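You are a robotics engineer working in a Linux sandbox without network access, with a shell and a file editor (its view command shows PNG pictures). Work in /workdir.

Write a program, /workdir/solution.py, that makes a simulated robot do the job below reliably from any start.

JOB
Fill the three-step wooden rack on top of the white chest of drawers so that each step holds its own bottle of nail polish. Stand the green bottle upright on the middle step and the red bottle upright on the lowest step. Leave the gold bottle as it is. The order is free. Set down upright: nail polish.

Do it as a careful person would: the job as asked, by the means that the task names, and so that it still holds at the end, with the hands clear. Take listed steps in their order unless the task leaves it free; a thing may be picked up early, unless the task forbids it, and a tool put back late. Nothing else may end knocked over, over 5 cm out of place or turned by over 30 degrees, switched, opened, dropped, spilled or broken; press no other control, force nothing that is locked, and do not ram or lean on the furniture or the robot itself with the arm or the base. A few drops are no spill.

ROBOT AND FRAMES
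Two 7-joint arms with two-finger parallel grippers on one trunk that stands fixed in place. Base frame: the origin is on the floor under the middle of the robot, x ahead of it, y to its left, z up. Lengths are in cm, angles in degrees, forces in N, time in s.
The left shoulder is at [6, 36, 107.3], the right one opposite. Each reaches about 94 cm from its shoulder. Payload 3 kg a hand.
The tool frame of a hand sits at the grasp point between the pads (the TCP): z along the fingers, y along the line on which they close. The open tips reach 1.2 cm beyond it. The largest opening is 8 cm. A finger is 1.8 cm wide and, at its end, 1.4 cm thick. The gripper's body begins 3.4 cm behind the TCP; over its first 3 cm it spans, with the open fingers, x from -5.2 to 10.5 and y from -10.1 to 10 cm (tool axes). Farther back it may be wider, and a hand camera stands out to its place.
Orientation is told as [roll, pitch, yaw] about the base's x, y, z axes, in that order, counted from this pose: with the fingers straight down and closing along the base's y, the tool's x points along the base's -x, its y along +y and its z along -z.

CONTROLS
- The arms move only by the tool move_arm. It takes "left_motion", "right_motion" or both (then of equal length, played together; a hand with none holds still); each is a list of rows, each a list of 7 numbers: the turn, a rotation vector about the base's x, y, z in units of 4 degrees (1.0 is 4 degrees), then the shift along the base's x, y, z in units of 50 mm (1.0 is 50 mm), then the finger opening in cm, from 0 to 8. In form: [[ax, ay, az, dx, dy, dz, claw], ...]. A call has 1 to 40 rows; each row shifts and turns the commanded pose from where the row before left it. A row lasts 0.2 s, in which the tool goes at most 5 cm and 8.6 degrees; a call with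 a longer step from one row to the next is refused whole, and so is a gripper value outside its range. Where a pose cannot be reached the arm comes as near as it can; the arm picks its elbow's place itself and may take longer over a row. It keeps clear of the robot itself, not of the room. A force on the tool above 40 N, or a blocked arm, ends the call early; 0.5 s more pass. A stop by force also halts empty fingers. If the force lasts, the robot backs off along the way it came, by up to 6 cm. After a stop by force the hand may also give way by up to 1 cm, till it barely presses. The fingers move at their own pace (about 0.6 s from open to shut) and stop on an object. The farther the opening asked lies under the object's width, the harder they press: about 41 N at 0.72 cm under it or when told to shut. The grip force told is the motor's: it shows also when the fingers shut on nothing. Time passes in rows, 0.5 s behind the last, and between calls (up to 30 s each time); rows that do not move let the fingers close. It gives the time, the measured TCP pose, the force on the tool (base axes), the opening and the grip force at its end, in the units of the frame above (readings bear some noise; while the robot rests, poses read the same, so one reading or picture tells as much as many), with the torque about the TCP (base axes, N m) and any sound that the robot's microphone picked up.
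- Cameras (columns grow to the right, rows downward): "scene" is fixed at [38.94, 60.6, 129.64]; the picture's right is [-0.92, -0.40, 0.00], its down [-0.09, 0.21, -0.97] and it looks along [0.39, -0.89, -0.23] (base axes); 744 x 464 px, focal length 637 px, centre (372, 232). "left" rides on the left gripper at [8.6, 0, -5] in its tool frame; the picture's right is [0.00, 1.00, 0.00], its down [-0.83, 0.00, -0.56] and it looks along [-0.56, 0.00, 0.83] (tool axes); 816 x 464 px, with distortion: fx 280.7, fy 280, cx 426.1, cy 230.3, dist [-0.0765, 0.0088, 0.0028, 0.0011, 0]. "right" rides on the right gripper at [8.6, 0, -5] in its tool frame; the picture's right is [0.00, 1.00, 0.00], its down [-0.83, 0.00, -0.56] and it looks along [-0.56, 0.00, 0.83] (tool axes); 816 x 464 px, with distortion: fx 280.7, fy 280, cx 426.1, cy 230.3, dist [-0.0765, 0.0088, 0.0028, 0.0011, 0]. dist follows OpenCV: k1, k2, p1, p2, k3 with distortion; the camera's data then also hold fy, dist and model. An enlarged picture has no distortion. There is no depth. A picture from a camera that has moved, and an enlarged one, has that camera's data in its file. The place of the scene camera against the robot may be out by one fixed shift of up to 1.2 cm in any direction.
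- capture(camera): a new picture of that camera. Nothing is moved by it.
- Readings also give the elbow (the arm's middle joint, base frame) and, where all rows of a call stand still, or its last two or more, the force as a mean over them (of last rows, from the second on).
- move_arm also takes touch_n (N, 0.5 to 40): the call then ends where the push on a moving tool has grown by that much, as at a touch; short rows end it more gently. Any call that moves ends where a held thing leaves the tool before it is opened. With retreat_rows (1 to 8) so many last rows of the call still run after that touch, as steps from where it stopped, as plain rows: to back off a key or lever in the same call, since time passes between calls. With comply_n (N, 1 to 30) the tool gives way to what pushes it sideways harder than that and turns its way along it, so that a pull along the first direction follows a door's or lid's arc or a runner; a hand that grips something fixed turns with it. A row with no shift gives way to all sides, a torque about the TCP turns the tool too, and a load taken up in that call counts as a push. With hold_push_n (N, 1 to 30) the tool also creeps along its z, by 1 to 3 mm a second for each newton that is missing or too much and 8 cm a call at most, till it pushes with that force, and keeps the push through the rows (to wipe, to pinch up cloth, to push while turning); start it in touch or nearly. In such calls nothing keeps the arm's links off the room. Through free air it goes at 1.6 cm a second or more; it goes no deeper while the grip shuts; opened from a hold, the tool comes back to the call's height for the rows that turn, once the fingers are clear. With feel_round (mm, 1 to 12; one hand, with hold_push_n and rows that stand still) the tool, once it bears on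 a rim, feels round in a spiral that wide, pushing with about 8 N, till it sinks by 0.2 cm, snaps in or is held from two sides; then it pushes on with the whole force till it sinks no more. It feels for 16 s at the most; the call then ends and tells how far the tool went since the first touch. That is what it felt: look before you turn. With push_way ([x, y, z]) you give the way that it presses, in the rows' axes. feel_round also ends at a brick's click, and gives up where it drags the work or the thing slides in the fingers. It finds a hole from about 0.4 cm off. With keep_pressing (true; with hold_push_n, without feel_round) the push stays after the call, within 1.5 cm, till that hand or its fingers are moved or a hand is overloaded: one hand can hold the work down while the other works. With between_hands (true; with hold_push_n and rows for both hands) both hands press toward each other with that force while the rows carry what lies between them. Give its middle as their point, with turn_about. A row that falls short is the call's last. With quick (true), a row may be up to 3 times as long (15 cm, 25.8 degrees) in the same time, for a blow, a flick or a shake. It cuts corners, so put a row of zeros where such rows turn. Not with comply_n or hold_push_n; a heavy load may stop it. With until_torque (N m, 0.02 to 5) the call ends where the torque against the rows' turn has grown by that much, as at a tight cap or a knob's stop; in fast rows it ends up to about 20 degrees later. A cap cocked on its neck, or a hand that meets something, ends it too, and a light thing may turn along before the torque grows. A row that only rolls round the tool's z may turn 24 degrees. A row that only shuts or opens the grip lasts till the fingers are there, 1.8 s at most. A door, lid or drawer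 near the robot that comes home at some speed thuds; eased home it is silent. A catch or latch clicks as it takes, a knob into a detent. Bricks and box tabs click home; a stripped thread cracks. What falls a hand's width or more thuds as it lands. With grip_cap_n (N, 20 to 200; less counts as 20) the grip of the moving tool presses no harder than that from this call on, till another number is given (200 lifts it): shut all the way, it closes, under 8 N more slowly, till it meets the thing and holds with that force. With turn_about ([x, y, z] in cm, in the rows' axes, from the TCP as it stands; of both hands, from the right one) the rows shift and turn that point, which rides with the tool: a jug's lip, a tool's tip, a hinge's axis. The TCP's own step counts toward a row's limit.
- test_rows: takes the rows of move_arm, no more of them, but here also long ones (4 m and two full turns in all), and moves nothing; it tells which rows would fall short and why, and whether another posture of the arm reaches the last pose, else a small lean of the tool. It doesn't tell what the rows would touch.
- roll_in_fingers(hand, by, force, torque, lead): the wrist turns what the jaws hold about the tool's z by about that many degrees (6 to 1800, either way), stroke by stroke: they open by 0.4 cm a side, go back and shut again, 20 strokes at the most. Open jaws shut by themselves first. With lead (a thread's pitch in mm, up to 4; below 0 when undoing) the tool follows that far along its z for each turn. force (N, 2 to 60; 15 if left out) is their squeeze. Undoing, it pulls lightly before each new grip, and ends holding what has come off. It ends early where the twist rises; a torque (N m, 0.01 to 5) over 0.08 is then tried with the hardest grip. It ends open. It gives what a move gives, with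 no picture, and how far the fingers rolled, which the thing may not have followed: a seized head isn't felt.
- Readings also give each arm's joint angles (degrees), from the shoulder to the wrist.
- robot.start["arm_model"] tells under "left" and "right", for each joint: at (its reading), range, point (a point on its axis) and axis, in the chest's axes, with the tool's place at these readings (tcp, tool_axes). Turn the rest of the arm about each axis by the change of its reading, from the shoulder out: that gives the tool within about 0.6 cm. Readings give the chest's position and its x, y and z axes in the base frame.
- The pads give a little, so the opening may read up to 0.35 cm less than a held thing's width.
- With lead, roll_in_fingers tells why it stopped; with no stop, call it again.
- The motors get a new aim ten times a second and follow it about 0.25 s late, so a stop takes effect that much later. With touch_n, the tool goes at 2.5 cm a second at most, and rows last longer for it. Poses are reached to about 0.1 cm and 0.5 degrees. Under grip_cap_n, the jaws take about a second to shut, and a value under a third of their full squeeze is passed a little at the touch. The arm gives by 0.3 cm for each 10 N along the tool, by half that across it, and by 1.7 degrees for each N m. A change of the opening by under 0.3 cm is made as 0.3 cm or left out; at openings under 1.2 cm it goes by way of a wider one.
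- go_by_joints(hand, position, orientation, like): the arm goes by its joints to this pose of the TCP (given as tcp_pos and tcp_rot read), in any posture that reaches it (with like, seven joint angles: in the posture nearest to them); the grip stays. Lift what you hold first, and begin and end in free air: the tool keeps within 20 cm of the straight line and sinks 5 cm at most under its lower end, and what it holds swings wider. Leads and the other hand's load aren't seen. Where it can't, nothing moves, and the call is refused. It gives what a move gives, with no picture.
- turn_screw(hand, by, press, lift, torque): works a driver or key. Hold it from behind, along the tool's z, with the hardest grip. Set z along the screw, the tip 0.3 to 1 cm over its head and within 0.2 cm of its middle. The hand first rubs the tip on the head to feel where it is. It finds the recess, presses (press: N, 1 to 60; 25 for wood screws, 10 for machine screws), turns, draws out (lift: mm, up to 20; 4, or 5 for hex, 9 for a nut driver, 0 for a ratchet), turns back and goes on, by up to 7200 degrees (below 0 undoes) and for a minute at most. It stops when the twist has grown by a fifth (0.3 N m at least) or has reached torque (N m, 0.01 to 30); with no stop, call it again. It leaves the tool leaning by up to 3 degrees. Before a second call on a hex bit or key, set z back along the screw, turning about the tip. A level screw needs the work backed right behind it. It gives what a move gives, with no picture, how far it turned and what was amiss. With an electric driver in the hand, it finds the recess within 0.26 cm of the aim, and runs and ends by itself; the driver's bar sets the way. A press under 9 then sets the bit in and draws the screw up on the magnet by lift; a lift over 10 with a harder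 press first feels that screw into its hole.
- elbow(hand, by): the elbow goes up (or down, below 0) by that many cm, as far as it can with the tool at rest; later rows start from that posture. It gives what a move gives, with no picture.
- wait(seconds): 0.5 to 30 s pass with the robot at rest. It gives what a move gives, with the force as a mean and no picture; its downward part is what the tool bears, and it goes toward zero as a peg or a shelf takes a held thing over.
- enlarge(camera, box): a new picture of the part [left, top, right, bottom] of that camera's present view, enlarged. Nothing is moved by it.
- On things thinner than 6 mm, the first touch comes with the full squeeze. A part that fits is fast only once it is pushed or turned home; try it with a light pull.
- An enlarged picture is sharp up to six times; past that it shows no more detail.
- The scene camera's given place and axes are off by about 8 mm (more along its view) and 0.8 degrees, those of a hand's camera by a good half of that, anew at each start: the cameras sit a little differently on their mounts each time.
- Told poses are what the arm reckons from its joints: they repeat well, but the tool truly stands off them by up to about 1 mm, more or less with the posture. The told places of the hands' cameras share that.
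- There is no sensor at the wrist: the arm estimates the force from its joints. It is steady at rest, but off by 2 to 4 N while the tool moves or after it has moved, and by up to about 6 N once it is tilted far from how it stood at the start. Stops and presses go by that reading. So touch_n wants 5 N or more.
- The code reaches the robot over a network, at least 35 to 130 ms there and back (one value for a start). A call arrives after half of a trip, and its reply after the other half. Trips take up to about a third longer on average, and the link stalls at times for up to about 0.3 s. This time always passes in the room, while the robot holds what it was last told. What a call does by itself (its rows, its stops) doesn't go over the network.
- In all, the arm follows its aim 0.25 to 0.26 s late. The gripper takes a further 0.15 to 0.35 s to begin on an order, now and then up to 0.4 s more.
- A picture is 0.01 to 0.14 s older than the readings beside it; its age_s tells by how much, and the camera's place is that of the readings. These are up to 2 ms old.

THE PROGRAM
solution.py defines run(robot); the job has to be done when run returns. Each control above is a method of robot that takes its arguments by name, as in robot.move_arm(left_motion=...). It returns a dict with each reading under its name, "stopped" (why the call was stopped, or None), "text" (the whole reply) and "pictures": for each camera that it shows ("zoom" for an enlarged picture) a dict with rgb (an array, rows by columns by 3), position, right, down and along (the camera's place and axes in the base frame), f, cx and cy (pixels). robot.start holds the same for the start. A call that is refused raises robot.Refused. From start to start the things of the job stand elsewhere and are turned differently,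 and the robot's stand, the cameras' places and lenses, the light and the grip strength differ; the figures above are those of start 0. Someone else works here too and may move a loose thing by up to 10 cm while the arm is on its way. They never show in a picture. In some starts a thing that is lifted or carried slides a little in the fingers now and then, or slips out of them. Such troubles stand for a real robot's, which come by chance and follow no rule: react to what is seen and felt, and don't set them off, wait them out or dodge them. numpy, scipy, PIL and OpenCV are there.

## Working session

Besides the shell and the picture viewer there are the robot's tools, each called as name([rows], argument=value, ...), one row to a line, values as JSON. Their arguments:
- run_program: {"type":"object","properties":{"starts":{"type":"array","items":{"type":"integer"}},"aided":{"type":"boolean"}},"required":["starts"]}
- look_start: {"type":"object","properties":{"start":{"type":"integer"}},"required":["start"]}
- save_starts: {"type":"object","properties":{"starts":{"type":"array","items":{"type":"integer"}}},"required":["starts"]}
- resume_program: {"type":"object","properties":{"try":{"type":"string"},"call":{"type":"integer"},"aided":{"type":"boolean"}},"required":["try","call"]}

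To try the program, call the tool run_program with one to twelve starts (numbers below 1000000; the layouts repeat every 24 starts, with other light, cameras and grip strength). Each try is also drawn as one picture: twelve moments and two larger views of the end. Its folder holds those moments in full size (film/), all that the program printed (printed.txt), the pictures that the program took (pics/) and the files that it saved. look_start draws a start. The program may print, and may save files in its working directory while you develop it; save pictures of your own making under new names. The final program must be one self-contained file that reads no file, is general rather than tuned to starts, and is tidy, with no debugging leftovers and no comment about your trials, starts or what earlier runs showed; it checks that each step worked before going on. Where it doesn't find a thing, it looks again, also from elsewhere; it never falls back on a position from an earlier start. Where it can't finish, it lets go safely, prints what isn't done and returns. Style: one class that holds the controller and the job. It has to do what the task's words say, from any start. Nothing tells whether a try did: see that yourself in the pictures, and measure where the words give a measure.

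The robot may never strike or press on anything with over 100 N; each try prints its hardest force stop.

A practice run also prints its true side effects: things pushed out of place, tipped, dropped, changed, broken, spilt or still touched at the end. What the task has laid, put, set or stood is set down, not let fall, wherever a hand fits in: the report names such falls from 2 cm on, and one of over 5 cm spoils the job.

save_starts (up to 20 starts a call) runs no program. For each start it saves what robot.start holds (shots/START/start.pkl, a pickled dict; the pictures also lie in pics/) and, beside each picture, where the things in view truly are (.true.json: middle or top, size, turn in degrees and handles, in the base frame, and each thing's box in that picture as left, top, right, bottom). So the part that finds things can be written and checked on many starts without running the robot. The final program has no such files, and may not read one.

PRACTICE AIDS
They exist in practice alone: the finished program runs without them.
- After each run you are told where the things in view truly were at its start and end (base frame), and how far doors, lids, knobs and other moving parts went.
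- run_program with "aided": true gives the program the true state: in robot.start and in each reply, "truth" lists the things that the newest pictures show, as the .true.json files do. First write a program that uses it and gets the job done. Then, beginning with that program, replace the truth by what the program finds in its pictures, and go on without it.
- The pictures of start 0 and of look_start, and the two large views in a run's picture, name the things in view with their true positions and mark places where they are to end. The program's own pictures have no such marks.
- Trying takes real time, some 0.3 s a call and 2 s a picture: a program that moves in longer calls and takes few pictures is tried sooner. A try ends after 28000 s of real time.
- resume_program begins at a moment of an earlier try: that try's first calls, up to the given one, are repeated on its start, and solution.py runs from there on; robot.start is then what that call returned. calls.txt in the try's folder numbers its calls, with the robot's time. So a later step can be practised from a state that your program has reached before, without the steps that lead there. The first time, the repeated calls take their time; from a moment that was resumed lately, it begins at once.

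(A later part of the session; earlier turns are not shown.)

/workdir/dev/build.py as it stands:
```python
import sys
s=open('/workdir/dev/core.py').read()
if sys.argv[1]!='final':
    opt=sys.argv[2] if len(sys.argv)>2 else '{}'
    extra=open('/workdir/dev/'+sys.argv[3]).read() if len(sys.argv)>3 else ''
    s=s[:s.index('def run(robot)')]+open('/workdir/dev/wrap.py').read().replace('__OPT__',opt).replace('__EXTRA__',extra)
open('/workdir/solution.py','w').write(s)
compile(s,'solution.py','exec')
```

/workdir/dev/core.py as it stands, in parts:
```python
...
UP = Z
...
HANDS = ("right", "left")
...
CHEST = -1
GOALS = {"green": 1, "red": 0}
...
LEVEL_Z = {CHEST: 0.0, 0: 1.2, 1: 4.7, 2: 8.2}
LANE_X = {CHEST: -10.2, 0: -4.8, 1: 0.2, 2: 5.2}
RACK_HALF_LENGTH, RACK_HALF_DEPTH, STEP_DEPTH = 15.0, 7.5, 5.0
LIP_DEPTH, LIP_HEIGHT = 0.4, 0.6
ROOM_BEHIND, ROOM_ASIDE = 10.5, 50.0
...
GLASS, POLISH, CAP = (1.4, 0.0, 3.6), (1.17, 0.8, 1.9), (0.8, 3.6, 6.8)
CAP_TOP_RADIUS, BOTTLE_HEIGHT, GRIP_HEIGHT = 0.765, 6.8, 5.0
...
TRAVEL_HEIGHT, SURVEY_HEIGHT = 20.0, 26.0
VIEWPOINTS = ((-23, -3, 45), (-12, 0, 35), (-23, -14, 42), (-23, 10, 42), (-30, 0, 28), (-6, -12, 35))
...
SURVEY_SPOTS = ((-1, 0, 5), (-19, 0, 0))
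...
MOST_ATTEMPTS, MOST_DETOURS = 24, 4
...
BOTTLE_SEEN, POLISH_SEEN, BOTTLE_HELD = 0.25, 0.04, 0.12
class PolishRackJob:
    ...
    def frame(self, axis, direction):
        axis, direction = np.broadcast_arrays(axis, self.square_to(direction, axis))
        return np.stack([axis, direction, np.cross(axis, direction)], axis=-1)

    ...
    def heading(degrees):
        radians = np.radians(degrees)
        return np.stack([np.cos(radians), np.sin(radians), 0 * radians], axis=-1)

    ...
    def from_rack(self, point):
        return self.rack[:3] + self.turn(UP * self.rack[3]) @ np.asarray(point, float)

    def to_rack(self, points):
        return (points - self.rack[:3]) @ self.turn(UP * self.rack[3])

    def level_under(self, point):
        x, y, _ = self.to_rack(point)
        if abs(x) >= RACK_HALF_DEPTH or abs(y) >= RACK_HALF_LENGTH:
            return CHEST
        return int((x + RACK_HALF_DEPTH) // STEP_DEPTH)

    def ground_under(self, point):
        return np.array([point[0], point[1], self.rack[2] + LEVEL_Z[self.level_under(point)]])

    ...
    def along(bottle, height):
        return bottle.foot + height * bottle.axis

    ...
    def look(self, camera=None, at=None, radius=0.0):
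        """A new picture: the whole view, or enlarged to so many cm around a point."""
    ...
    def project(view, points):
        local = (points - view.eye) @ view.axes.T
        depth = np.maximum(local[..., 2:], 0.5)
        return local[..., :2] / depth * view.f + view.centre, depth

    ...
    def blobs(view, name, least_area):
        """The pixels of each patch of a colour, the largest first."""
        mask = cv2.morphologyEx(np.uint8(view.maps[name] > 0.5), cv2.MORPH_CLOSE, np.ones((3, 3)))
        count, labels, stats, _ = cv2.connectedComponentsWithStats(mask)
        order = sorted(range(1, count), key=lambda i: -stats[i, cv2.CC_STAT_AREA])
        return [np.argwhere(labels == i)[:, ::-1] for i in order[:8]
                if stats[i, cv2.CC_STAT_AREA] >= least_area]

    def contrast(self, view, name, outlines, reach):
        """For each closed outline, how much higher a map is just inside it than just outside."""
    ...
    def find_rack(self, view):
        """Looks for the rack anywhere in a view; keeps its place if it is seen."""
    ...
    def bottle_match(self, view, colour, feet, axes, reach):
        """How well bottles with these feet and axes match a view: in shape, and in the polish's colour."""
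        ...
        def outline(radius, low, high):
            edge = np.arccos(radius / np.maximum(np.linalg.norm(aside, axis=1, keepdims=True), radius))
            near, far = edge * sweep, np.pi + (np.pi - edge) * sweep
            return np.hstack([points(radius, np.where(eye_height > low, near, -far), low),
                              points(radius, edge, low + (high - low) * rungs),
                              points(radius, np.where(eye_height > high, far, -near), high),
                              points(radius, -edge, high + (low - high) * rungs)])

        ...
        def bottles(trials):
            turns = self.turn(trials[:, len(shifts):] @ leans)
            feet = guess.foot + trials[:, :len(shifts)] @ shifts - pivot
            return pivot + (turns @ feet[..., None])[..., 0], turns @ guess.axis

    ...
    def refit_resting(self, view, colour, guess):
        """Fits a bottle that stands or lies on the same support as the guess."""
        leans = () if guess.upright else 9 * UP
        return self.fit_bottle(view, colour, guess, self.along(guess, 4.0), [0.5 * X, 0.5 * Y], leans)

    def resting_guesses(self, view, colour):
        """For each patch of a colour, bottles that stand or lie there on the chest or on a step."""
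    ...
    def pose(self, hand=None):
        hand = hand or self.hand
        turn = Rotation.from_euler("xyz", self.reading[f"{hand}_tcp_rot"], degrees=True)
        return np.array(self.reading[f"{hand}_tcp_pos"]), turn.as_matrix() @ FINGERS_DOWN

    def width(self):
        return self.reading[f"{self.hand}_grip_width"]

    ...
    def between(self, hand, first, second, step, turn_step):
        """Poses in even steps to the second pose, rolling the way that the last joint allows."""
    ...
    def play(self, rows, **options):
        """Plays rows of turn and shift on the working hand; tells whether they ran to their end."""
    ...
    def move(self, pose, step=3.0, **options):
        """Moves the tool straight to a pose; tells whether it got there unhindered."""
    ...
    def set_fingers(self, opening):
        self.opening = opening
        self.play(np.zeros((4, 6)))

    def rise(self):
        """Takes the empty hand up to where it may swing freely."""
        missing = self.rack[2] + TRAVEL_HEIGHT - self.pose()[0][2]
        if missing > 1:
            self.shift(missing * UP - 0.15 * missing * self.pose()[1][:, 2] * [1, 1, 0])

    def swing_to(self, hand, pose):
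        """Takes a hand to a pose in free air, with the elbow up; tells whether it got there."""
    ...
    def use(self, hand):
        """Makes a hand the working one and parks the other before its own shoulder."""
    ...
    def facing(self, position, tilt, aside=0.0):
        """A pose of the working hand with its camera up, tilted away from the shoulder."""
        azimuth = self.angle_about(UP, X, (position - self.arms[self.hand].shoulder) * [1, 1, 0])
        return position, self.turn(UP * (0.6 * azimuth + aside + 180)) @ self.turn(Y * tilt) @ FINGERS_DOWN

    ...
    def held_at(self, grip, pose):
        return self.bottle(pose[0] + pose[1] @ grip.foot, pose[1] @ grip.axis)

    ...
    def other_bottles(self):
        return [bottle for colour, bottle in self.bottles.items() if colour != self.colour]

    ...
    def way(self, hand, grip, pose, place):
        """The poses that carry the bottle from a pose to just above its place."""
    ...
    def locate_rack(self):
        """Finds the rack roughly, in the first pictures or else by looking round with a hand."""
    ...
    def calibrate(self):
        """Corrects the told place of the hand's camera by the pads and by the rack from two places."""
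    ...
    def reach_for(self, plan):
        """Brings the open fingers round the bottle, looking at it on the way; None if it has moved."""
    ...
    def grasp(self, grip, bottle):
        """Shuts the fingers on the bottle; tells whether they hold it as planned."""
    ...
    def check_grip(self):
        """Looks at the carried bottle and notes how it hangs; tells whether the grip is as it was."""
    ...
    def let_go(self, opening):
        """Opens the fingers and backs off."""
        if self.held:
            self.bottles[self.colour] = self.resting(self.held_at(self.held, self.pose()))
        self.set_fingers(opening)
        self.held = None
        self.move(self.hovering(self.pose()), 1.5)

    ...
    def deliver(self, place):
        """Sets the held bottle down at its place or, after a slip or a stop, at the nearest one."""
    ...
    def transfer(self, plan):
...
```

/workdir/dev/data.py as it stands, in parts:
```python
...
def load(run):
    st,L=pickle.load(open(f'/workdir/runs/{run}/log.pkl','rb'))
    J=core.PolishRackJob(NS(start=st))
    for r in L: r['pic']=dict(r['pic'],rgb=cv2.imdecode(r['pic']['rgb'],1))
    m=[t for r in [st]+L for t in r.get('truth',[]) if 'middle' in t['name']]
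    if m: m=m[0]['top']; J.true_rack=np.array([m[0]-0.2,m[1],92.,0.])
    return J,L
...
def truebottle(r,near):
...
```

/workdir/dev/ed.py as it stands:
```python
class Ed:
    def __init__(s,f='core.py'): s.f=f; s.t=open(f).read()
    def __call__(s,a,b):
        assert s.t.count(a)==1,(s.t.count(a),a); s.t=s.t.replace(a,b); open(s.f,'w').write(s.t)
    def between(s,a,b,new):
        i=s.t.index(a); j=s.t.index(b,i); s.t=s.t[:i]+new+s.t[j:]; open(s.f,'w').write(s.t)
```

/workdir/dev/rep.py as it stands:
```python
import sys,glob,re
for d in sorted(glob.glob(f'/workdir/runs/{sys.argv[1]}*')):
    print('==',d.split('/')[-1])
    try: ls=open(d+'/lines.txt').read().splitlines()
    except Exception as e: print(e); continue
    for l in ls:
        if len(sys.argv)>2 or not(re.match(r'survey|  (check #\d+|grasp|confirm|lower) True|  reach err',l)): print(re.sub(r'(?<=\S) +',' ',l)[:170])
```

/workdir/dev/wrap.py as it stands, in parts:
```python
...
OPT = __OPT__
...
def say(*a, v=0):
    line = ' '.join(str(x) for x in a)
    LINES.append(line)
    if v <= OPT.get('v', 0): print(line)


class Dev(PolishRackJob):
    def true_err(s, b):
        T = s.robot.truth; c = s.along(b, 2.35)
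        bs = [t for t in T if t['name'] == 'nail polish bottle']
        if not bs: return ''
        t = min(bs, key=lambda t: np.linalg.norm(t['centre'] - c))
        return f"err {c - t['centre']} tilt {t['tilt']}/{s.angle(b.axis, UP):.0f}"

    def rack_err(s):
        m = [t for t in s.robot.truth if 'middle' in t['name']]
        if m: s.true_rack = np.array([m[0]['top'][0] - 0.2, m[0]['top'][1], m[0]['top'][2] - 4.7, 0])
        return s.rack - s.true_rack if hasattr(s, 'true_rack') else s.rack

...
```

```bash
cd /workdir/dev; cp core.py core_v1.py; python3 - <<'E'
from ed import Ed
e=Ed()
e("BOTTLE_SEEN, POLISH_SEEN, BOTTLE_HELD = 0.25, 0.04, 0.12","BOTTLE_SEEN, POLISH_SEEN, BOTTLE_HELD = 0.22, 0.15, 0.12")
e('''        """How well bottles with these feet and axes match a view: in shape, and in the polish's colour."""''',
  '''        """How well the outlines of bottles with these feet and axes match a view."""''')
e('''        shape = (0.55 * sideways * self.contrast(view, "cap", outline(*CAP), reach)
                 + 0.55 * (1 - sideways) * self.contrast(view, "cap", top, reach)
                 - 0.2 * self.contrast(view, "wood", outline(*GLASS), reach))
        return np.array([shape, 0.45 * self.contrast(view, colour, outline(*POLISH), max(reach, 0.12))])
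''','''        return (0.55 * sideways * self.contrast(view, "cap", outline(*CAP), reach)
                + 0.55 * (1 - sideways) * self.contrast(view, "cap", top, reach)
                - 0.2 * self.contrast(view, "wood", outline(*GLASS), reach)
                + 0.45 * self.contrast(view, colour, outline(*POLISH), max(reach, 0.12)))

    def shows_polish(self, view, colour, bottle):
        """Whether a view has the colour where the bottle's polish would be."""
        points = np.vstack([self.ring(bottle, 0.9, height) for height in (1.0, 1.4, 1.8)])
        pixels = np.float32(self.project(view, points)[0])
        return cv2.remap(view.maps[colour], pixels[None], None, cv2.INTER_LINEAR).mean() > POLISH_SEEN
''')
e('''with the match and the polish's share of it.''','''and the match.''')
e("return self.bottle_match(view, colour, *bottles(trials), reach).sum(axis=0)","return self.bottle_match(view, colour, *bottles(trials), reach)")
e('''        shape, polish = self.bottle_match(view, colour, feet, axes, 0.1)[:, 0]
        return SimpleNamespace(bottle=self.bottle(feet[0], axes[0]), match=shape + polish, polish=polish)
''','''        return SimpleNamespace(bottle=self.bottle(feet[0], axes[0]),
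                               match=self.bottle_match(view, colour, feet, axes, 0.1)[0])
''')
e.between("    def resting_guesses(","    def see_between_fingers",'''    def resting_guesses(self, view, colour):
        """For each patch of a colour, bottles that stand or lie there on the chest or on a step."""
        least_area = 0.3 * (view.f / (view.eye[2] - self.rack[2])) ** 2
        for blob, height in product(self.blobs(view, colour, least_area), LEVEL_Z.values()):
            ray = self.ray(view, blob.mean(axis=0))
            polish = view.eye + ray * (self.rack[2] + height + GLASS[0] - view.eye[2]) / min(ray[2], -0.05)
            if np.any(np.abs(self.to_rack(polish)[:2]) > SEARCH_AREA):
                continue
            yield self.bottle(polish - GLASS[0] * UP)
            axes = np.array([axis for axis in self.heading(np.arange(0, 360, 10))
                             if self.rests(self.bottle(polish - 1.1 * axis, axis))])
            if len(axes):
                best = axes[np.argmax(self.bottle_match(view, colour, polish - 1.1 * axes, axes, 0.3))]
                yield self.bottle(polish - 1.1 * best, best)

    def candidates(self, view, colour, expected):
        """The bottles of a colour that a view may show, where one is expected or anywhere else."""
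        fits = [self.refit_resting(view, colour, guess) for guess in [*expected, *self.resting_guesses(view, colour)]]
        return [fit.bottle for fit in fits
                if fit.match > BOTTLE_SEEN and self.shows_polish(view, colour, fit.bottle) and self.rests(fit.bottle)]

    def clear_winner(self, views, colour, candidates):
        """The candidate on which the views agree most, unless another is nearly as good."""
        if not candidates:
            return None
        supports = np.array([sum(max(self.bottle_match(view, colour, bottle.foot[None], bottle.axis[None], 0.15)[0], 0)
                                 for view in views) for bottle in candidates])
        tops = np.array([self.along(bottle, BOTTLE_HEIGHT) for bottle in candidates])
        best = np.argmax(supports)
        rivals = (np.linalg.norm(tops - tops[best], axis=1) > 2.0) & (supports > 0.85 * supports[best])
        return None if rivals.any() else candidates[best]

''')
e('''    # ------------------------------------------------------------------ pictures
''','''    def ring(self, bottle, radius, height):
        """Points on a circle round a bottle's axis."""
        across = self.frame(bottle.axis, np.eye(3)[np.argmin(np.abs(bottle.axis))])[:, [1, 2, 0]]
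        return self.along(bottle, height) + radius * self.heading(np.arange(0, 360, 30)) @ across.T

    def gap_under(self, bottle):
        """The height of a bottle above the level beneath its glass."""
        lowest = min(bottle.foot[2], self.along(bottle, GLASS[2])[2]) - GLASS[0] * np.hypot(*bottle.axis[:2])
        return lowest - self.ground_under(self.along(bottle, GLASS[2] / 2))[2]

    def rack_distances(self, points):
        """How far points are from the rack's wood."""
        local, gaps = self.to_rack(points), []
        for level in range(3):
            front = level * STEP_DEPTH - RACK_HALF_DEPTH
            for back, top in ((RACK_HALF_DEPTH, LEVEL_Z[level]), (front + LIP_DEPTH, LEVEL_Z[level] + LIP_HEIGHT)):
                nearest = np.clip(local, (front, -RACK_HALF_LENGTH, 0), (back, RACK_HALF_LENGTH, top))
                gaps.append(np.linalg.norm(local - nearest, axis=1))
        return np.min(gaps, axis=0)

    def rests(self, bottle):
        """Whether a bottle can be where it is: on the level beneath it and not inside the rack."""
        core = self.along(bottle, np.linspace(1.0, BOTTLE_HEIGHT - 0.3, 8)[:, None])
        return abs(self.gap_under(bottle)) < 0.7 and self.rack_distances(core).min() > 0.2

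    # ------------------------------------------------------------------ pictures
''')
e.between("        gaps = [local[:, 2], ROOM_BEHIND","        for other in self.other_bottles():\n            heights",'''        top_row = np.clip(local, (LANE_X[2] - GLASS[0], -RACK_HALF_LENGTH, 0),
                          (RACK_HALF_DEPTH, RACK_HALF_LENGTH, LEVEL_Z[2] + BOTTLE_HEIGHT))
        gaps = [local[:, 2], ROOM_BEHIND - local[:, 0], ROOM_ASIDE - np.abs(local[:, 1]),
                self.rack_distances(points), np.linalg.norm(local - top_row, axis=1)]
''')
e('''        """How far points are from the chest, the walls, the rack and the other bottles."""''',
  '''        """How far points are from the chest, the walls, the rack, its top row and the other bottles."""''')
e('''        rim = GLASS[0] * self.heading(np.arange(0, 360, 30)) @ self.frame(grip.axis, Z)[:, [1, 2, 0]].T
        glass = np.vstack([self.along(grip, height) + rim for height in GLASS[1:]])
''','''        glass = np.vstack([self.ring(grip, GLASS[0], height) for height in GLASS[1:]])
''')
e.between('''        bottle = self.held_at(self.held, self.pose())
        glass = self.along(bottle, GLASS[2] / 2)''',"    def let_go",'''        return self.gap_under(self.held_at(self.held, self.pose()))

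''')
e("SURVEY_SPOTS = ((-1, 0, 5), (-19, 0, 0))\n","SURVEY_SPOTS = ((-1, 0, 5), (-19, 0, 0))\nSEARCH_AREA = (38, 27)\n")
e.between("    def survey(self):","    def reach_for",'''    def viewpoints(self):
        """Takes the open hand to one place after another from which it sees the rack."""
        rack_seen = False
        self.rise()
        for x, y, tilt in VIEWPOINTS:
            sense = self.arms[self.hand].sense
            if self.swing_to(self.hand, self.facing(self.from_rack((x, sense * y, SURVEY_HEIGHT)), tilt)):
                if self.width() < 7.5:
                    self.set_fingers(8.0)
                rack_seen = rack_seen or self.find_rack(self.look())
                if rack_seen:
                    yield

    def survey(self, thorough):
        """Finds the bottles: from one place if both plainly stand there, else from three or more."""
        expected, self.bottles = self.bottles, {}
        views, candidates = [], {colour: [] for colour in GOALS}
        for count, _ in enumerate(self.viewpoints(), 1):
            if not self.arms[self.hand].calibrated:
                self.calibrate()
            for spot in SURVEY_SPOTS:
                views.append(self.look(at=self.from_rack(spot), radius=13))
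                for colour in GOALS:
                    guesses = [expected[colour]] if colour in expected else []
                    candidates[colour] += self.candidates(views[-1], colour, guesses)
            winners = {colour: self.clear_winner(views, colour, candidates[colour]) for colour in GOALS}
            self.bottles = {colour: bottle for colour, bottle in winners.items() if bottle}
            plain = not thorough and all(bottle.upright for bottle in self.bottles.values())
            if len(self.bottles) == len(GOALS) and (plain or count >= 3):
                break

    def is_placed(self, colour):
        bottle = self.bottles.get(colour)
        return bottle is not None and bottle.upright and self.level_under(bottle.foot) == GOALS[colour]

''')
e.between("    def transfer(self, plan):","    def run(self):",'''    def transfer(self, plan):
        """Takes a bottle to its place and backs off; tells whether the bottle was taken at all."""
        bottle = self.reach_for(plan)
        taken = bottle is not None and self.grasp(plan.grip, bottle)
        if taken:
            self.deliver(plan.place)
        elif bottle:
            self.setbacks[plan.hand, plan.rank] += 1
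        if self.pose()[0][2] < self.rack[2] + TRAVEL_HEIGHT - 2:
            self.let_go(plan.grip.opening)
        return taken

    def work(self):
        """Surveys and transfers in turn, till a survey shows both bottles on their steps."""
        if not self.locate_rack():
            return
        self.use(self.hand or HANDS[0])
        self.survey(thorough=False)
        self.firm_x = min([self.firm_x] + [self.to_rack(bottle.foot)[0] for bottle in self.bottles.values()])
        in_doubt = False
        for _ in range(MOST_ATTEMPTS):
            plan = self.plan()
            if plan is None and (in_doubt or all(map(self.is_placed, GOALS))):
                return
            if plan and plan.hand != self.hand:
                self.use(plan.hand)
            else:
                in_doubt = plan is None or not self.transfer(plan)
            self.survey(thorough=in_doubt)

''')
e("from itertools import islice, product","from itertools import product")
w=Ed('wrap.py')
w.between("    def survey(s):","    def plan(s):",'''    def survey(s, thorough):
        super().survey(thorough)
        say('survey', f"#{s.robot.n} t{s.reading['time']:.0f}", s.hand, s.arms[s.hand].calibrated, s.rack_err(), *[f"{c} {s.to_rack(b.foot).round(1)} {'' if b.upright else b.axis} m{s.matches.get(c, 0):.2f} {s.true_err(b)};" for c, b in s.bottles.items()], v=1)
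        if len(s.bottles) < 2: say('MISSING', list(s.bottles))

    matches = {}
    def clear_winner(s, views, colour, candidates):
        b = super().clear_winner(views, colour, candidates)
        if b: s.matches[colour] = max(s.bottle_match(v, colour, b.foot[None], b.axis[None], 0.1)[0] for v in views)
        else: say('  unclear', colour, len(views), len(candidates), [s.to_rack(b.foot).round(1) for b in candidates][:4])
        return b

''')
E
python3 - <<'E'
import sys; sys.path.insert(0,'/workdir/dev')
from data import *
import glob,time
for d in sorted(glob.glob('/workdir/runs/00[78]*')):
  run=d.split('/')[-1]
  J,L=load(run)
  S=[r for r in L if r['tag']=='survey']
  for a,b in zip(S,S[1:]):
    if b['n']!=a['n']+1 or a['pic']['f']<350 or b['pic']['f']<350: continue
    vs=[view(J,a),view(J,b)]; out=[];t=time.time()
    for c in core.GOALS:
        cs=[x for v in vs for x in J.candidates(v,c,[])]; w=J.clear_winner(vs,c,cs)
        if w is None: out.append(f'{c} NONE {len(cs)}'); continue
        tb=truebottle(dict(truth=a['truth']+b['truth']),J.along(w,2.35))
        out.append(f'{c} n{len(cs)} L{J.level_under(w.foot)} up{int(w.upright)} e{np.linalg.norm(J.along(w,5)-J.along(tb,5)):.2f}')
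    print(run,a['n'],*out,f'{time.time()-t:.1f}s')
E
```

```text
007_start0 9 green n1 L-1 up1 e0.21 red n2 L-1 up1 e0.24 2.0s
007_start0 34 green n1 L-1 up1 e0.15 red n2 L-1 up1 e0.21 2.1s
007_start0 50 green n1 L-1 up1 e0.14 red n2 L-1 up1 e0.21 1.9s
007_start0 82 green n1 L1 up1 e0.17 red n2 L-1 up1 e0.22 1.4s
007_start0 112 green n1 L1 up1 e0.19 red n1 L0 up1 e0.23 1.4s
007_start3 9 green n1 L-1 up1 e0.13 red n2 L-1 up1 e0.19 1.8s
007_start3 36 green n2 L-1 up1 e0.12 red n2 L-1 up1 e0.16 2.5s
007_start3 59 green n2 L-1 up1 e0.14 red n2 L-1 up1 e0.18 2.7s
007_start3 82 green n2 L-1 up1 e0.19 red n2 L-1 up1 e0.16 2.5s
007_start3 105 green n2 L-1 up1 e0.20 red n2 L-1 up1 e0.18 2.5s
007_start3 138 green n2 L-1 up1 e0.14 red n2 L-1 up1 e0.20 2.8s
007_start3 165 green n2 L-1 up1 e0.16 red n2 L-1 up1 e0.19 3.0s
007_start3 203 green n1 L-1 up0 e0.12 red n2 L-1 up1 e0.20 3.5s
007_start3 233 green n1 L-1 up0 e0.14 red n1 L0 up1 e0.07 4.2s
007_start3 270 green n1 L-1 up0 e0.15 red n1 L0 up1 e0.10 4.2s
007_start3 301 green n2 L-1 up1 e0.19 red n1 L0 up1 e0.09 2.7s
007_start3 327 green n2 L-1 up1 e0.10 red n1 L0 up1 e0.07 3.0s
007_start3 350 green n2 L-1 up1 e0.16 red n1 L0 up1 e0.11 3.0s
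007_start3 373 green n2 L-1 up1 e0.13 red n1 L0 up1 e0.09 2.7s
007_start3 406 green n2 L-1 up1 e0.14 red n1 L0 up1 e0.10 3.1s
007_start3 439 green n2 L-1 up1 e0.18 red n1 L0 up1 e0.08 2.8s
007_start3 466 green n2 L-1 up1 e0.22 red n1 L0 up1 e0.11 3.1s
007_start6 9 green n1 L-1 up1 e0.24 red n2 L-1 up1 e0.14 2.3s
007_start6 43 green n1 L1 up1 e0.14 red n2 L-1 up1 e0.16 2.4s
007_start6 71 green n1 L1 up1 e0.16 red n1 L0 up1 e0.13 2.0s
007_start8 9 green n1 L-1 up1 e0.11 red n2 L-1 up1 e0.09 0.9s
007_start8 41 green n1 L1 up1 e0.09 red n2 L-1 up1 e0.11 1.5s
007_start8 74 green n1 L1 up1 e0.12 red n2 L-1 up1 e0.10 1.4s
007_start8 77 green n1 L1 up1 e0.10 red n2 L-1 up1 e0.11 0.9s
007_start8 80 green n1 L1 up1 e0.09 red n2 L-1 up1 e0.10 3.5s
007_start8 83 green n1 L1 up1 e0.22 red n1 L-1 up1 e0.15 1.0s
007_start8 121 green n1 L1 up1 e0.12 red n3 L-1 up1 e0.11 1.8s
007_start8 146 green n1 L1 up1 e0.09 red n2 L-1 up1 e0.10 2.1s
007_start8 149 green n1 L1 up1 e0.10 red n2 L-1 up1 e0.09 1.4s
007_start8 152 green n1 L1 up1 e0.12 red n2 L-1 up1 e0.11 4.2s
007_start8 155 green n1 L1 up1 e0.20 red n2 L-1 up1 e0.11 2.0s
007_start8 178 green n1 L1 up1 e0.10 red n2 L-1 up1 e0.11 2.0s
007_start8 181 green n1 L1 up1 e0.10 red n2 L-1 up1 e0.11 1.4s
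007_start8 184 green n1 L1 up1 e0.09 red n2 L-1 up1 e0.12 3.2s
007_start8 187 green n1 L1 up1 e0.27 red n2 L-1 up1 e0.22 1.3s
007_start8 211 green n1 L1 up1 e0.12 red n1 L0 up1 e0.11 1.4s
007_start8 214 green n1 L1 up1 e0.09 red n1 L0 up1 e0.08 1.4s
007_start8 217 green n1 L1 up1 e0.08 red n1 L0 up1 e0.08 4.2s
007_start8 220 green n2 L1 up1 e0.18 red n1 L0 up1 e0.14 1.8s
008_start10 9 green n1 L-1 up1 e0.09 red n2 L-1 up1 e0.16 1.4s
008_start10 41 green n1 L1 up1 e0.15 red n2 L-1 up1 e0.19 1.5s
008_start10 69 green n1 L1 up1 e0.13 red n1 L0 up1 e0.12 0.9s
008_start11 9 green n1 L-1 up1 e0.08 red n2 L-1 up1 e0.15 1.9s
008_start11 41 green n1 L1 up1 e0.23 red n2 L-1 up1 e0.12 1.4s
008_start11 67 green n1 L1 up1 e0.17 red n2 L-1 up1 e0.07 1.4s
008_start11 95 green n1 L1 up1 e0.24 red n1 L0 up1 e0.14 1.4s
008_start3 9 green n1 L-1 up1 e0.10 red n2 L-1 up1 e0.23 2.0s
008_start3 41 green n1 L1 up1 e0.07 red n2 L-1 up1 e0.19 2.2s
008_start3 71 green n1 L1 up1 e0.07 red n1 L0 up1 e0.15 2.5s
008_start8 9 green n1 L-1 up1 e0.20 red n2 L-1 up1 e0.12 1.0s
008_start8 41 green n1 L1 up1 e0.23 red n2 L-1 up1 e0.10 0.9s
008_start8 71 green n1 L1 up1 e0.25 red n1 L0 up1 e0.17 1.8s
```

```bash
cd /workdir/dev; python3 build.py dev "{'v':-1}"
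```

```text
(no output)
```

run_program(starts=[1,2,4,5,7,9], aided=true)

```text
start 1: the program ran to its end; ended at 86 s after 72 calls; force stops 0; side effects: none; picture: runs/009_start1/film.png
truly, at the start (base frame, cm): nail polish bottle middle [67.0, -25.0, 94.3], turned -90.0 degrees; polish rack middle step top [87.2, -15.0, 96.7], turned -90.0 degrees; nail polish bottle middle [67.0, -5.0, 94.3], turned -90.0 degrees; polish rack front step top [82.2, -15.0, 93.2], turned -90.0 degrees; polish brush cap middle [67.0, -25.0, 95.8], turned -90.0 degrees; polish brush cap middle [67.0, -5.0, 95.8], turned -90.0 degrees
truly, at the end (base frame, cm): nail polish bottle middle [87.4, -17.0, 99.0], turned -86.0 degrees; polish rack middle step top [87.2, -15.0, 96.7], turned -90.0 degrees; nail polish bottle middle [82.4, -10.1, 95.5], turned -105.0 degrees; polish rack front step top [82.2, -15.0, 93.2], turned -90.0 degrees; polish brush cap middle [82.4, -10.1, 97.0], turned -105.0 degrees; polish brush cap middle [87.4, -17.0, 100.5], turned -86.0 degrees; polish brush cap middle [92.2, -5.0, 104.0], turned -90.0 degrees; polish rack middle [87.0, -15.0, 96.4], turned -90.0 degrees; nail polish bottle middle [92.2, -5.0, 102.5], turned -90.0 degrees; top craft chest drawer middle [74.1, -15.0, 79.7], slid to 0.0 (shut 0.0, open 34.3)
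truly, parts that move: top craft chest drawer slides from 0 (shut) to 343 (open) mm: 0 at the start, 0 to 0 on the way, 0 at the end; second craft chest drawer slides from 0 (shut) to 343 (open) mm: 0 at the start, 0 to 0 on the way, 0 at the end; mixer cup slides from 0 (shut) to 3 (open) mm: -0 at the start, -0 to -0 on the way, -0 at the end
The green bottle stands on the middle step.
The red bottle stands on the lowest step.

start 2: the program ran to its end; ended at 83 s after 72 calls; force stops 0; side effects: none; picture: runs/009_start2/film.png
truly, at the start (base frame, cm): nail polish bottle middle [65.4, -20.0, 94.3], turned -90.0 degrees; polish rack middle step top [85.6, -10.0, 96.7], turned -90.0 degrees; nail polish bottle middle [65.4, 0.0, 94.3], turned -90.0 degrees; polish rack front step top [80.6, -10.0, 93.2], turned -90.0 degrees; polish brush cap middle [65.4, 0.0, 95.8], turned -90.0 degrees; polish brush cap middle [65.4, -20.0, 95.8], turned -90.0 degrees; remover bottle cap middle [75.0, 29.0, 88.8], turned -102.0 degrees; polish brush cap middle [90.6, 0.0, 104.0], turned -90.0 degrees; nail polish bottle middle [90.6, 0.0, 102.5], turned -90.0 degrees; remover bottle middle [75.0, 29.0, 82.6], turned -102.0 degrees
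truly, at the end (base frame, cm): nail polish bottle middle [85.7, -12.9, 99.0], turned -90.0 degrees; polish rack middle step top [85.6, -10.0, 96.7], turned -90.0 degrees; nail polish bottle middle [80.6, -5.0, 95.5], turned -105.0 degrees; polish rack front step top [80.6, -10.0, 93.2], turned -90.0 degrees; polish brush cap middle [80.6, -5.0, 97.0], turned -105.0 degrees; polish brush cap middle [85.7, -12.9, 100.5], turned -90.0 degrees; polish brush cap middle [90.6, 0.0, 104.0], turned -90.0 degrees; polish rack middle [85.4, -10.0, 96.4], turned -90.0 degrees; nail polish bottle middle [90.6, 0.0, 102.5], turned -90.0 degrees; top craft chest drawer middle [74.1, -10.0, 79.7], slid to 0.0 (shut 0.0, open 34.3)
truly, parts that move: top craft chest drawer slides from 0 (shut) to 343 (open) mm: 0 at the start, 0 to 0 on the way, 0 at the end; second craft chest drawer slides from 0 (shut) to 343 (open) mm: 0 at the start, 0 to 0 on the way, 0 at the end
The green bottle stands on the middle step.
The red bottle stands on the lowest step.

start 4: the program ran to its end; ended at 167 s after 137 calls; force stops 0; side effects: none; picture: runs/009_start4/film.png
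truly, at the start (base frame, cm): nail polish bottle middle [64.4, -20.0, 94.3], turned -90.0 degrees; polish rack middle step top [84.6, -10.0, 96.7], turned -90.0 degrees; nail polish bottle middle [64.4, 0.0, 94.3], turned -90.0 degrees; polish rack front step top [79.6, -10.0, 93.2], turned -90.0 degrees; polish brush cap middle [64.4, -20.0, 95.8], turned -90.0 degrees; polish brush cap middle [64.4, 0.0, 95.8], turned -90.0 degrees; polish brush cap middle [89.6, 0.0, 104.0], turned -90.0 degrees; nail polish bottle middle [89.6, 0.0, 102.5], turned -90.0 degrees; remover bottle cap middle [75.0, 29.0, 88.8], turned -102.0 degrees
truly, at the end (base frame, cm): nail polish bottle middle [84.7, -12.9, 99.0], turned -91.0 degrees; polish rack middle step top [84.6, -10.0, 96.7], turned -90.0 degrees; nail polish bottle middle [79.7, -5.0, 95.5], turned -90.0 degrees; polish rack front step top [79.6, -10.0, 93.2], turned -90.0 degrees; polish brush cap middle [79.7, -5.0, 97.0], turned -90.0 degrees; polish brush cap middle [84.7, -12.9, 100.5], turned -91.0 degrees; polish brush cap middle [89.6, 0.0, 104.0], turned -90.0 degrees; polish rack middle [84.4, -10.0, 96.4], turned -90.0 degrees; nail polish bottle middle [89.6, 0.0, 102.5], turned -90.0 degrees; top craft chest drawer middle [74.1, -10.0, 79.7], slid to 0.0 (shut 0.0, open 34.3)
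truly, parts that move: top craft chest drawer slides from 0 (shut) to 343 (open) mm: 0 at the start, 0 to 0 on the way, 0 at the end; second craft chest drawer slides from 0 (shut) to 343 (open) mm: 0 at the start, 0 to 0 on the way, 0 at the end
The green bottle stands on the middle step.
The red bottle stands on the lowest step.

start 5: the program ran to its end; ended at 85 s after 72 calls; force stops 0; side effects: none; picture: runs/009_start5/film.png
truly, at the start (base frame, cm): nail polish bottle middle [64.6, -15.0, 94.3], turned -90.0 degrees; polish rack middle step top [84.8, -5.0, 96.7], turned -90.0 degrees; nail polish bottle middle [64.6, 5.0, 94.3], turned -90.0 degrees; polish rack front step top [79.8, -5.0, 93.2], turned -90.0 degrees; polish brush cap middle [64.6, 5.0, 95.8], turned -90.0 degrees; polish brush cap middle [64.6, -15.0, 95.8], turned -90.0 degrees; remover bottle cap middle [75.0, 34.0, 88.8], turned -102.0 degrees
truly, at the end (base frame, cm): nail polish bottle middle [84.9, -7.9, 99.0], turned -95.0 degrees; polish rack middle step top [84.8, -5.0, 96.7], turned -90.0 degrees; nail polish bottle middle [80.0, 0.0, 95.5], turned -110.0 degrees; polish rack front step top [79.8, -5.0, 93.2], turned -90.0 degrees; polish brush cap middle [80.0, 0.0, 97.0], turned -110.0 degrees; polish brush cap middle [84.9, -7.9, 100.5], turned -95.0 degrees; polish brush cap middle [89.8, 5.0, 104.0], turned -90.0 degrees; polish rack middle [84.6, -5.0, 96.4], turned -90.0 degrees; nail polish bottle middle [89.8, 5.0, 102.5], turned -90.0 degrees; top craft chest drawer middle [74.1, -5.0, 79.7], slid to 0.0 (shut 0.0, open 34.3)
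truly, parts that move: top craft chest drawer slides from 0 (shut) to 343 (open) mm: 0 at the start, 0 to 0 on the way, 0 at the end; second craft chest drawer slides from 0 (shut) to 343 (open) mm: 0 at the start, 0 to 0 on the way, 0 at the end
The green bottle stands on the middle step.
The red bottle stands on the lowest step.

start 7: the program ran to its end; ended at 139 s after 117 calls; force stops 0; side effects: none; picture: runs/009_start7/film.png
truly, at the start (base frame, cm): nail polish bottle middle [70.0, -23.3, 94.3], turned -90.0 degrees; polish rack middle step top [90.2, -13.3, 96.7], turned -90.0 degrees; nail polish bottle middle [70.0, -3.3, 94.3], turned -90.0 degrees; polish rack front step top [85.2, -13.3, 93.2], turned -90.0 degrees; polish brush cap middle [70.0, -3.3, 95.8], turned -90.0 degrees; polish brush cap middle [70.0, -23.3, 95.8], turned -90.0 degrees
truly, at the end (base frame, cm): nail polish bottle middle [90.2, -16.3, 99.0], turned -89.0 degrees; polish rack middle step top [90.2, -13.3, 96.7], turned -90.0 degrees; nail polish bottle middle [85.4, -8.3, 95.5], turned -100.0 degrees; polish rack front step top [85.2, -13.3, 93.2], turned -90.0 degrees; polish brush cap middle [85.4, -8.3, 97.0], turned -100.0 degrees; polish brush cap middle [90.2, -16.3, 100.5], turned -89.0 degrees; polish brush cap middle [95.2, -3.3, 104.0], turned -90.0 degrees; polish rack middle [90.0, -13.3, 96.4], turned -90.0 degrees; nail polish bottle middle [95.2, -3.3, 102.5], turned -90.0 degrees; top craft chest drawer middle [74.1, -10.0, 79.7], slid to 0.0 (shut 0.0, open 34.3)
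truly, parts that move: top craft chest drawer slides from 0 (shut) to 343 (open) mm: 0 at the start, 0 to 0 on the way, 0 at the end; second craft chest drawer slides from 0 (shut) to 343 (open) mm: 0 at the start, 0 to 0 on the way, 0 at the end
The green bottle stands on the middle step.
The red bottle stands on the lowest step.

start 9: the program ran to its end; ended at 89 s after 72 calls; force stops 0; side effects: none; picture: runs/009_start9/film.png
truly, at the start (base frame, cm): nail polish bottle middle [66.2, -15.0, 94.3], turned -90.0 degrees; polish rack middle step top [86.4, -5.0, 96.7], turned -90.0 degrees; nail polish bottle middle [66.2, 5.0, 94.3], turned -90.0 degrees; polish rack front step top [81.4, -5.0, 93.2], turned -90.0 degrees; polish brush cap middle [66.2, 5.0, 95.8], turned -90.0 degrees; polish brush cap middle [66.2, -15.0, 95.8], turned -90.0 degrees; polish brush cap middle [91.4, 5.0, 104.0], turned -90.0 degrees; nail polish bottle middle [91.4, 5.0, 102.5], turned -90.0 degrees; remover bottle cap middle [75.0, 34.0, 88.8], turned -102.0 degrees; polish rack middle [86.2, -5.0, 96.4], turned -90.0 degrees
truly, at the end (base frame, cm): nail polish bottle middle [86.5, -7.6, 99.0], turned -94.0 degrees; polish rack middle step top [86.4, -5.0, 96.7], turned -90.0 degrees; nail polish bottle middle [81.5, 0.1, 95.5], turned -110.0 degrees; polish rack front step top [81.4, -5.0, 93.2], turned -90.0 degrees; polish brush cap middle [81.5, 0.1, 97.0], turned -110.0 degrees; polish brush cap middle [86.5, -7.6, 100.5], turned -94.0 degrees; polish brush cap middle [91.4, 5.0, 104.0], turned -90.0 degrees; polish rack middle [86.2, -5.0, 96.4], turned -90.0 degrees; nail polish bottle middle [91.4, 5.0, 102.5], turned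 -90.0 degrees; top craft chest drawer middle [74.1, -5.0, 79.7], slid to 0.0 (shut 0.0, open 34.3)
truly, parts that move: top craft chest drawer slides from 0 (shut) to 343 (open) mm: 0 at the start, 0 to 0 on the way, 0 at the end; second craft chest drawer slides from 0 (shut) to 343 (open) mm: 0 at the start, 0 to 0 on the way, 0 at the end; mixer cup slides from 0 (shut) to 3 (open) mm: -0 at the start, -0 to -0 on the way, -0 at the end
The green bottle stands on the middle step.
The red bottle stands on the lowest step.
```

```bash
cd /workdir/dev; python3 rep.py 009; python3 rep.py 009_start4 all | sed -n 1,60p
```

```text
== 009_start1
cal right True [ 0.04 -0.07 -0.01 -0.13]
plan green right rank 0 from [-20.1 -10.1 0. ] to [ 0.2 -2. 4.7] cost 2.3
plan red right rank 0 from [-20.1 10. 0. ] to [-4.8 5. 1.2] cost 2.8
calls 72 time 84 cpu 21 elbow 36
== 009_start2
cal right True [ 0.12 0.19 0.06 -0.19]
plan green right rank 0 from [-20. -10.1 0. ] to [ 0.2 -3. 4.7] cost 2.3
plan red right rank 0 from [-20.2 9.8 0. ] to [-4.8 5. 1.2] cost 2.9
calls 72 time 80 cpu 23 elbow 36
== 009_start4
cal right True [ 0.13 0.02 0.02 -0.24]
plan green right rank 0 from [-20. -10.1 0. ] to [ 0.2 -3. 4.7] cost 2.4
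plan red right rank 0 from [-20.2 9.9 0. ] to [-4.8 5. 1.2] cost 2.9
  check #54 False w 1.73 [-20.7 9.6 -0.2] d [-0.32 -0.16 -1.38] err [-0.21 -0.21 -0.21] tilt 0/1
  nearest [-20.7 9.6 0. ]
plan red right rank 0 from [-20.3 9.9 0. ] to [-4.8 5. 1.2] cost 2.9
  check #77 False w 1.53 [-16.1 7.2 -0.1] d [-0.88 -0.2 -1.47] err [-0.29 -0.07 -0.15] tilt 3/4
  nearest [-16.1 7.2 0. ]
plan red right rank 0 from [-15.7 7.3 0. ] to [-4.8 5. 1.2] cost 2.4
  check #98 False w 1.67 [-16.2 7.2 -0.1] d [-0.34 -0.04 -1.42] err [-0.32 -0.02 -0.16] tilt 0/1
  nearest [-16.2 7.2 0. ]
plan red right rank 0 from [-15.8 7.4 0. ] to [-4.8 5. 1.2] cost 2.4
calls 137 time 164 cpu 43 elbow 36
== 009_start5
cal right True [0.15 0.04 0. 0.17]
plan green right rank 0 from [-20.1 -10.1 0. ] to [ 0.2 -3. 4.7] cost 2.4
plan red right rank 0 from [-20.2 10. 0. ] to [-4.8 5. 1.2] cost 3.0
calls 72 time 82 cpu 23 elbow 36
== 009_start7
cal right True [ 0.13 -0.12 0.02 -0.14]
plan green right rank 0 from [-20.1 -10. 0. ] to [ 0.2 -3. 4.7] cost 2.3
  check #22 False w 1.58 [-17.7 -7.7 -0.3] d [-0.85 0. -1.52] err [-0.43 -0.1 -0.3 ] tilt 0/1
  nearest [-17.7 -7.7 0. ]
plan green right rank 0 from [-17.3 -7.8 0. ] to [ 0.2 -3. 4.7] cost 1.9
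plan red right rank 0 from [-20.2 10. 0. ] to [-4.8 5. 1.2] cost 2.7
  check #77 False w 1.55 [-15.8 7.3 0.6] d [-0.58 -0.1 -0.7 ] err [ 0. -0.18 0.61] tilt 1/6
  nearest [-15.8 7.3 0. ]
plan red right rank 0 from [-15.6 7.4 0. ] to [-4.8 5. 1.2] cost 2.3
calls 117 time 136 cpu 32 elbow 36
== 009_start9
cal right True [-0.07 0.25 -0.11 -0.05]
plan green right rank 0 from [-20. -10.2 0. ] to [ 0.2 -3. 4.7] cost 2.4
plan red right rank 0 from [-20.2 10. 0. ] to [-4.8 5. 1.2] cost 2.9
calls 72 time 86 cpu 22 elbow 36
== 009_start4
cal right True [ 0.13 0.02 0.02 -0.24]
survey #10 t13 right True [ 0.13 0.02 0.02 -0.24] green [-20. -10.1 0. ] m0.57 err [ 0.06 -0.02 0.07] tilt 0/0; red [-20.1 10. 0. ] m0.62 err [0.12 0.07 0.07] tilt 0/0;
plan green right rank 0 from [-20. -10.1 0. ] to [ 0.2 -3. 4.7] cost 2.4
  reach err [-0.06 -0.06 0.07] tilt 0/0 [23.2, 10.0, -10.1, 132.4, -30.3, 9.9, -137.9]
  grasp True 1.53 err [-0.06 0.01 -0.03] tilt 0/0 seen err [-0.37 -0.03 -0.12] tilt 0/2
  check #20 True w 1.53 [-20.1 -10.1 1.2] d [0. 0. 0.] err [-0.07 -0.03 -0.04] tilt 0/0
  check #22 True w 1.53 [-16.8 -7.7 1.3] d [0. 0. 0.] err [-0.09 0.03 -0.01] tilt 0/0
  check #24 True w 1.53 [-13.5 -5.4 1.3] d [0. 0. 0.] err [-0.03 -0.04 0.04] tilt 0/0
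  check #26 True w 1.53 [-10.2 -3. 1.4] d [0. 0. 0.] err [-0.03 0.01 0.04] tilt 0/0
  check #28 True w 1.53 [-10.2 -3. 2.4] d [0. 0. 0.] err [-0.07 0.03 0.01] tilt 0/0
  confirm True [ 0.1 0.03 0.02 -0.2 ]
  check #31 True w 1.53 [-4.8 -3.1 2.6] d [0. 0. 0.] err [-0.03 -0.01 -0.05] tilt 0/0
  check #33 True w 1.53 [-4.8 -2.9 6. ] d [0. 0. 0.] err [-0.07 0.02 0.07] tilt 0/0
  check #35 True w 1.53 [ 0.2 -3. 5.9] d [0. 0. 0.] err [-0.03 0.02 -0.02] tilt 0/0
  lower True gap -0.02 [ 0.19 -2.97 4.69] [17.5, 39.9, -0.6, 77.6, -14.2, 34.5, -152.6]
survey #44 t48 right True [ 0.26 0.01 0.02 -0.35] green [ 0.3 -3. 4.7] m0.35 err [ 0.25 -0.1 0.07] tilt 0/0; red [-20.2 9.9 0. ] m0.62 err [0.1 0.07 0.07] tilt 0/0;
plan red right rank 0 from [-20.2 9.9 0. ] to [-4.8 5. 1.2] cost 2.9
  reach err [-0.03 -0.08 0.07] tilt 0/0 [36.6, 21.1, -5.9, 116.6, -15.2, 13.7, -154.3]
  grasp True 1.63 err [-0.05 -0.05 -0.03] tilt 0/0 seen err [-0.3 -0.21 -0.15] tilt 0/2
  check #54 False w 1.73 [-20.7 9.6 -0.2] d [-0.32 -0.16 -1.38] err [-0.21 -0.21 -0.21] tilt 0/1
  nearest [-20.7 9.6 0. ]
  check #56 True w 1.6 [-20.7 9.6 1.3] d [0. 0. 0.] err [-0.28 -0.18 -0.21] tilt 2/0
  lower True gap -0.17 [-20.73 9.68 -0.16] [36.2, 19.6, -5.5, 117.5, -16.1, 13.0, -153.5]
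survey #65 t74 right True [ 0.22 0.04 0.02 -0.36] green [ 0.3 -3. 4.7] m0.35 err [ 0.22 -0.09 0.07] tilt 0/0; red [-20.3 9.9 0. ] m0.62 err [0.09 0.11 0.07] tilt 0/0;
plan red right rank 0 from [-20.3 9.9 0. ] to [-4.8 5. 1.2] cost 2.9
  reach err [ 0. -0.02 0.07] tilt 0/0 [37.0, 21.0, -6.3, 116.9, -16.4, 13.4, -153.2]
  grasp True 1.6 err [ 0.01 -0.04 0.07] tilt 0/0 seen err [-0.27 -0.18 -0.02] tilt 0/2
  check #75 True w 1.6 [-20.4 9.8 1.2] d [0. 0. 0.] err [-0.01 -0.04 -0.01] tilt 0/0
  check #77 False w 1.53 [-16.1 7.2 -0.1] d [-0.88 -0.2 -1.47] err [-0.29 -0.07 -0.15] tilt 3/4
  nearest [-16.1 7.2 0. ]
  check #79 True w 1.53 [-16.2 7.2 1.3] d [0. 0. 0.] err [-0.32 -0.09 -0.2 ] tilt 1/0
  lower True gap -0.22 [-16.16 7.23 -0.22] [40.7, 24.2, -14.1, 111.3, -19.3, 14.0, -143.9]
survey #88 t103 right True [ 0.21 0.07 0.02 -0.33] green [ 0.3 -3. 4.7] m0.34 err [ 0.2 -0.06 0.07] tilt 0/0; red [-15.7 7.3 0. ] m0.57 err [0.11 0.09 0.07] tilt 0/0;
plan red right rank 0 from [-15.7 7.3 0. ] to [-4.8 5. 1.2] cost 2.4
  reach err [-0.01 -0.03 0.07] tilt 0/0 [33.4, 24.8, -6.1, 110.7, -14.8, 16.2, -153.3]
  grasp True 1.56 err [-0. -0.05 0.07] tilt 0/0 seen err [-0.27 -0.15 -0.04] tilt 0/2
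  check #98 False w 1.67 [-16.2 7.2 -0.1] d [-0.34 -0.04 -1.42] err [-0.32 -0.02 -0.16] tilt 0/1
  nearest [-16.2 7.2 0. ]
  check #100 True w 1.53 [-16.1 7.1 1.3] d [0. 0. 0.] err [-0.3 -0.1 -0.17] tilt 1/0
  lower True gap -0.12 [-16.16 7.19 -0.11] [33.4, 23.3, -6.2, 111.4, -16.5, 15.6, -152.3]
survey #109 t131 right True [ 0.29 0.06 0.02 -0.28] green [ 0.3 -3. 4.7] m0.35 err [ 0.26 -0.05 0.07] tilt 0/0; red [-15.8 7.4 0. ] m0.57 err [0.12 0.1 0.07] tilt 0/0;
plan red right rank 0 from [-15.8 7.4 0. ] to [-4.8 5. 1.2] cost 2.4
  reach err [-0.02 0.01 0.07] tilt 0/0 [33.3, 24.9, -6.0, 110.6, -15.1, 15.9, -153.3]
  grasp True 1.53 err [-0.02 -0.07 0.07] tilt 0/0 seen err [-0.08 -0.12 0.05] tilt 0/0
  check #119 True w 1.53 [-16. 7.3 1.3] d [0. 0. 0.] err [-0.06 -0.06 -0.01] tilt 0/0
  check #121 True w 1.53 [-13.1 6.2 1.3] d [0. 0. 0.] err [-0.06 0.01 0.06] tilt 0/0
  check #123 True w 1.53 [-10.2 4.9 1.3] d [0. 0. 0.] err [-0.03 -0.08 0.07] tilt 0/0
  check #125 True w 1.53 [-10.1 5.1 2.5] d [0. 0. 0.] err [-0.02 -0.03 0. ] tilt 0/0
  confirm True [ 0.07 -0.03 0.02 -0.32]
  check #128 True w 1.53 [-4.8 5. 2.5] d [0. 0. 0.] err [-0.03 0.02 0.02] tilt 0/0
  lower True gap 0.01 [-4.79 5.04 1.21] [32.1, 39.1, -10.5, 84.8, -11.7, 29.7, -145.8]
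survey #137 t164 right True [ 0.25 0.01 0.02 -0.36] green [ 0.3 -3. 4.7] m0.34 err [ 0.24 -0.1 0.07] tilt 0/0; red [-4.8 5. 1.2] m0.38 err [0.2 0.04 0.07] tilt 0/0;
calls 137 time 164 cpu 43 elbow 36
```

```bash
cd /workdir/dev; cat > x_drop.py <<'E'
    dropped = set()
    def carry(s, place):
        import os
        rng = np.random.default_rng(int.from_bytes(os.urandom(4), 'little'))
        if s.colour in s.dropped or s.level_under(place.bottle.foot) == CHEST or s.colour not in OPT.get('drop', GOALS): return super().carry(place)
        s.dropped.add(s.colour)
        x, z = (rng.uniform(-3.6, -2.2), 6.0) if s.colour == 'green' else (rng.uniform(-8.4, -7.3), 2.5)
        for p, R in s.way(s.hand, s.held, s.pose(), place):
            f = s.to_rack(s.held_at(s.held, (p, R)).foot)
            if f[0] > x and f[2] > z - 0.2:
                s.move((p + (x - f[0]) * X, R), 1.5); break
            s.move((p, R), 1.5)
        say('DROP', s.colour, s.to_rack(s.held_at(s.held, s.pose()).foot))
        s.set_fingers(2.6); s.play(np.zeros((3, 6))); s.set_fingers(0.0)
        s.check_grip()
        return False
E
python3 build.py dev "{'v':-1}" x_drop.py
```

```text
(no output)
```

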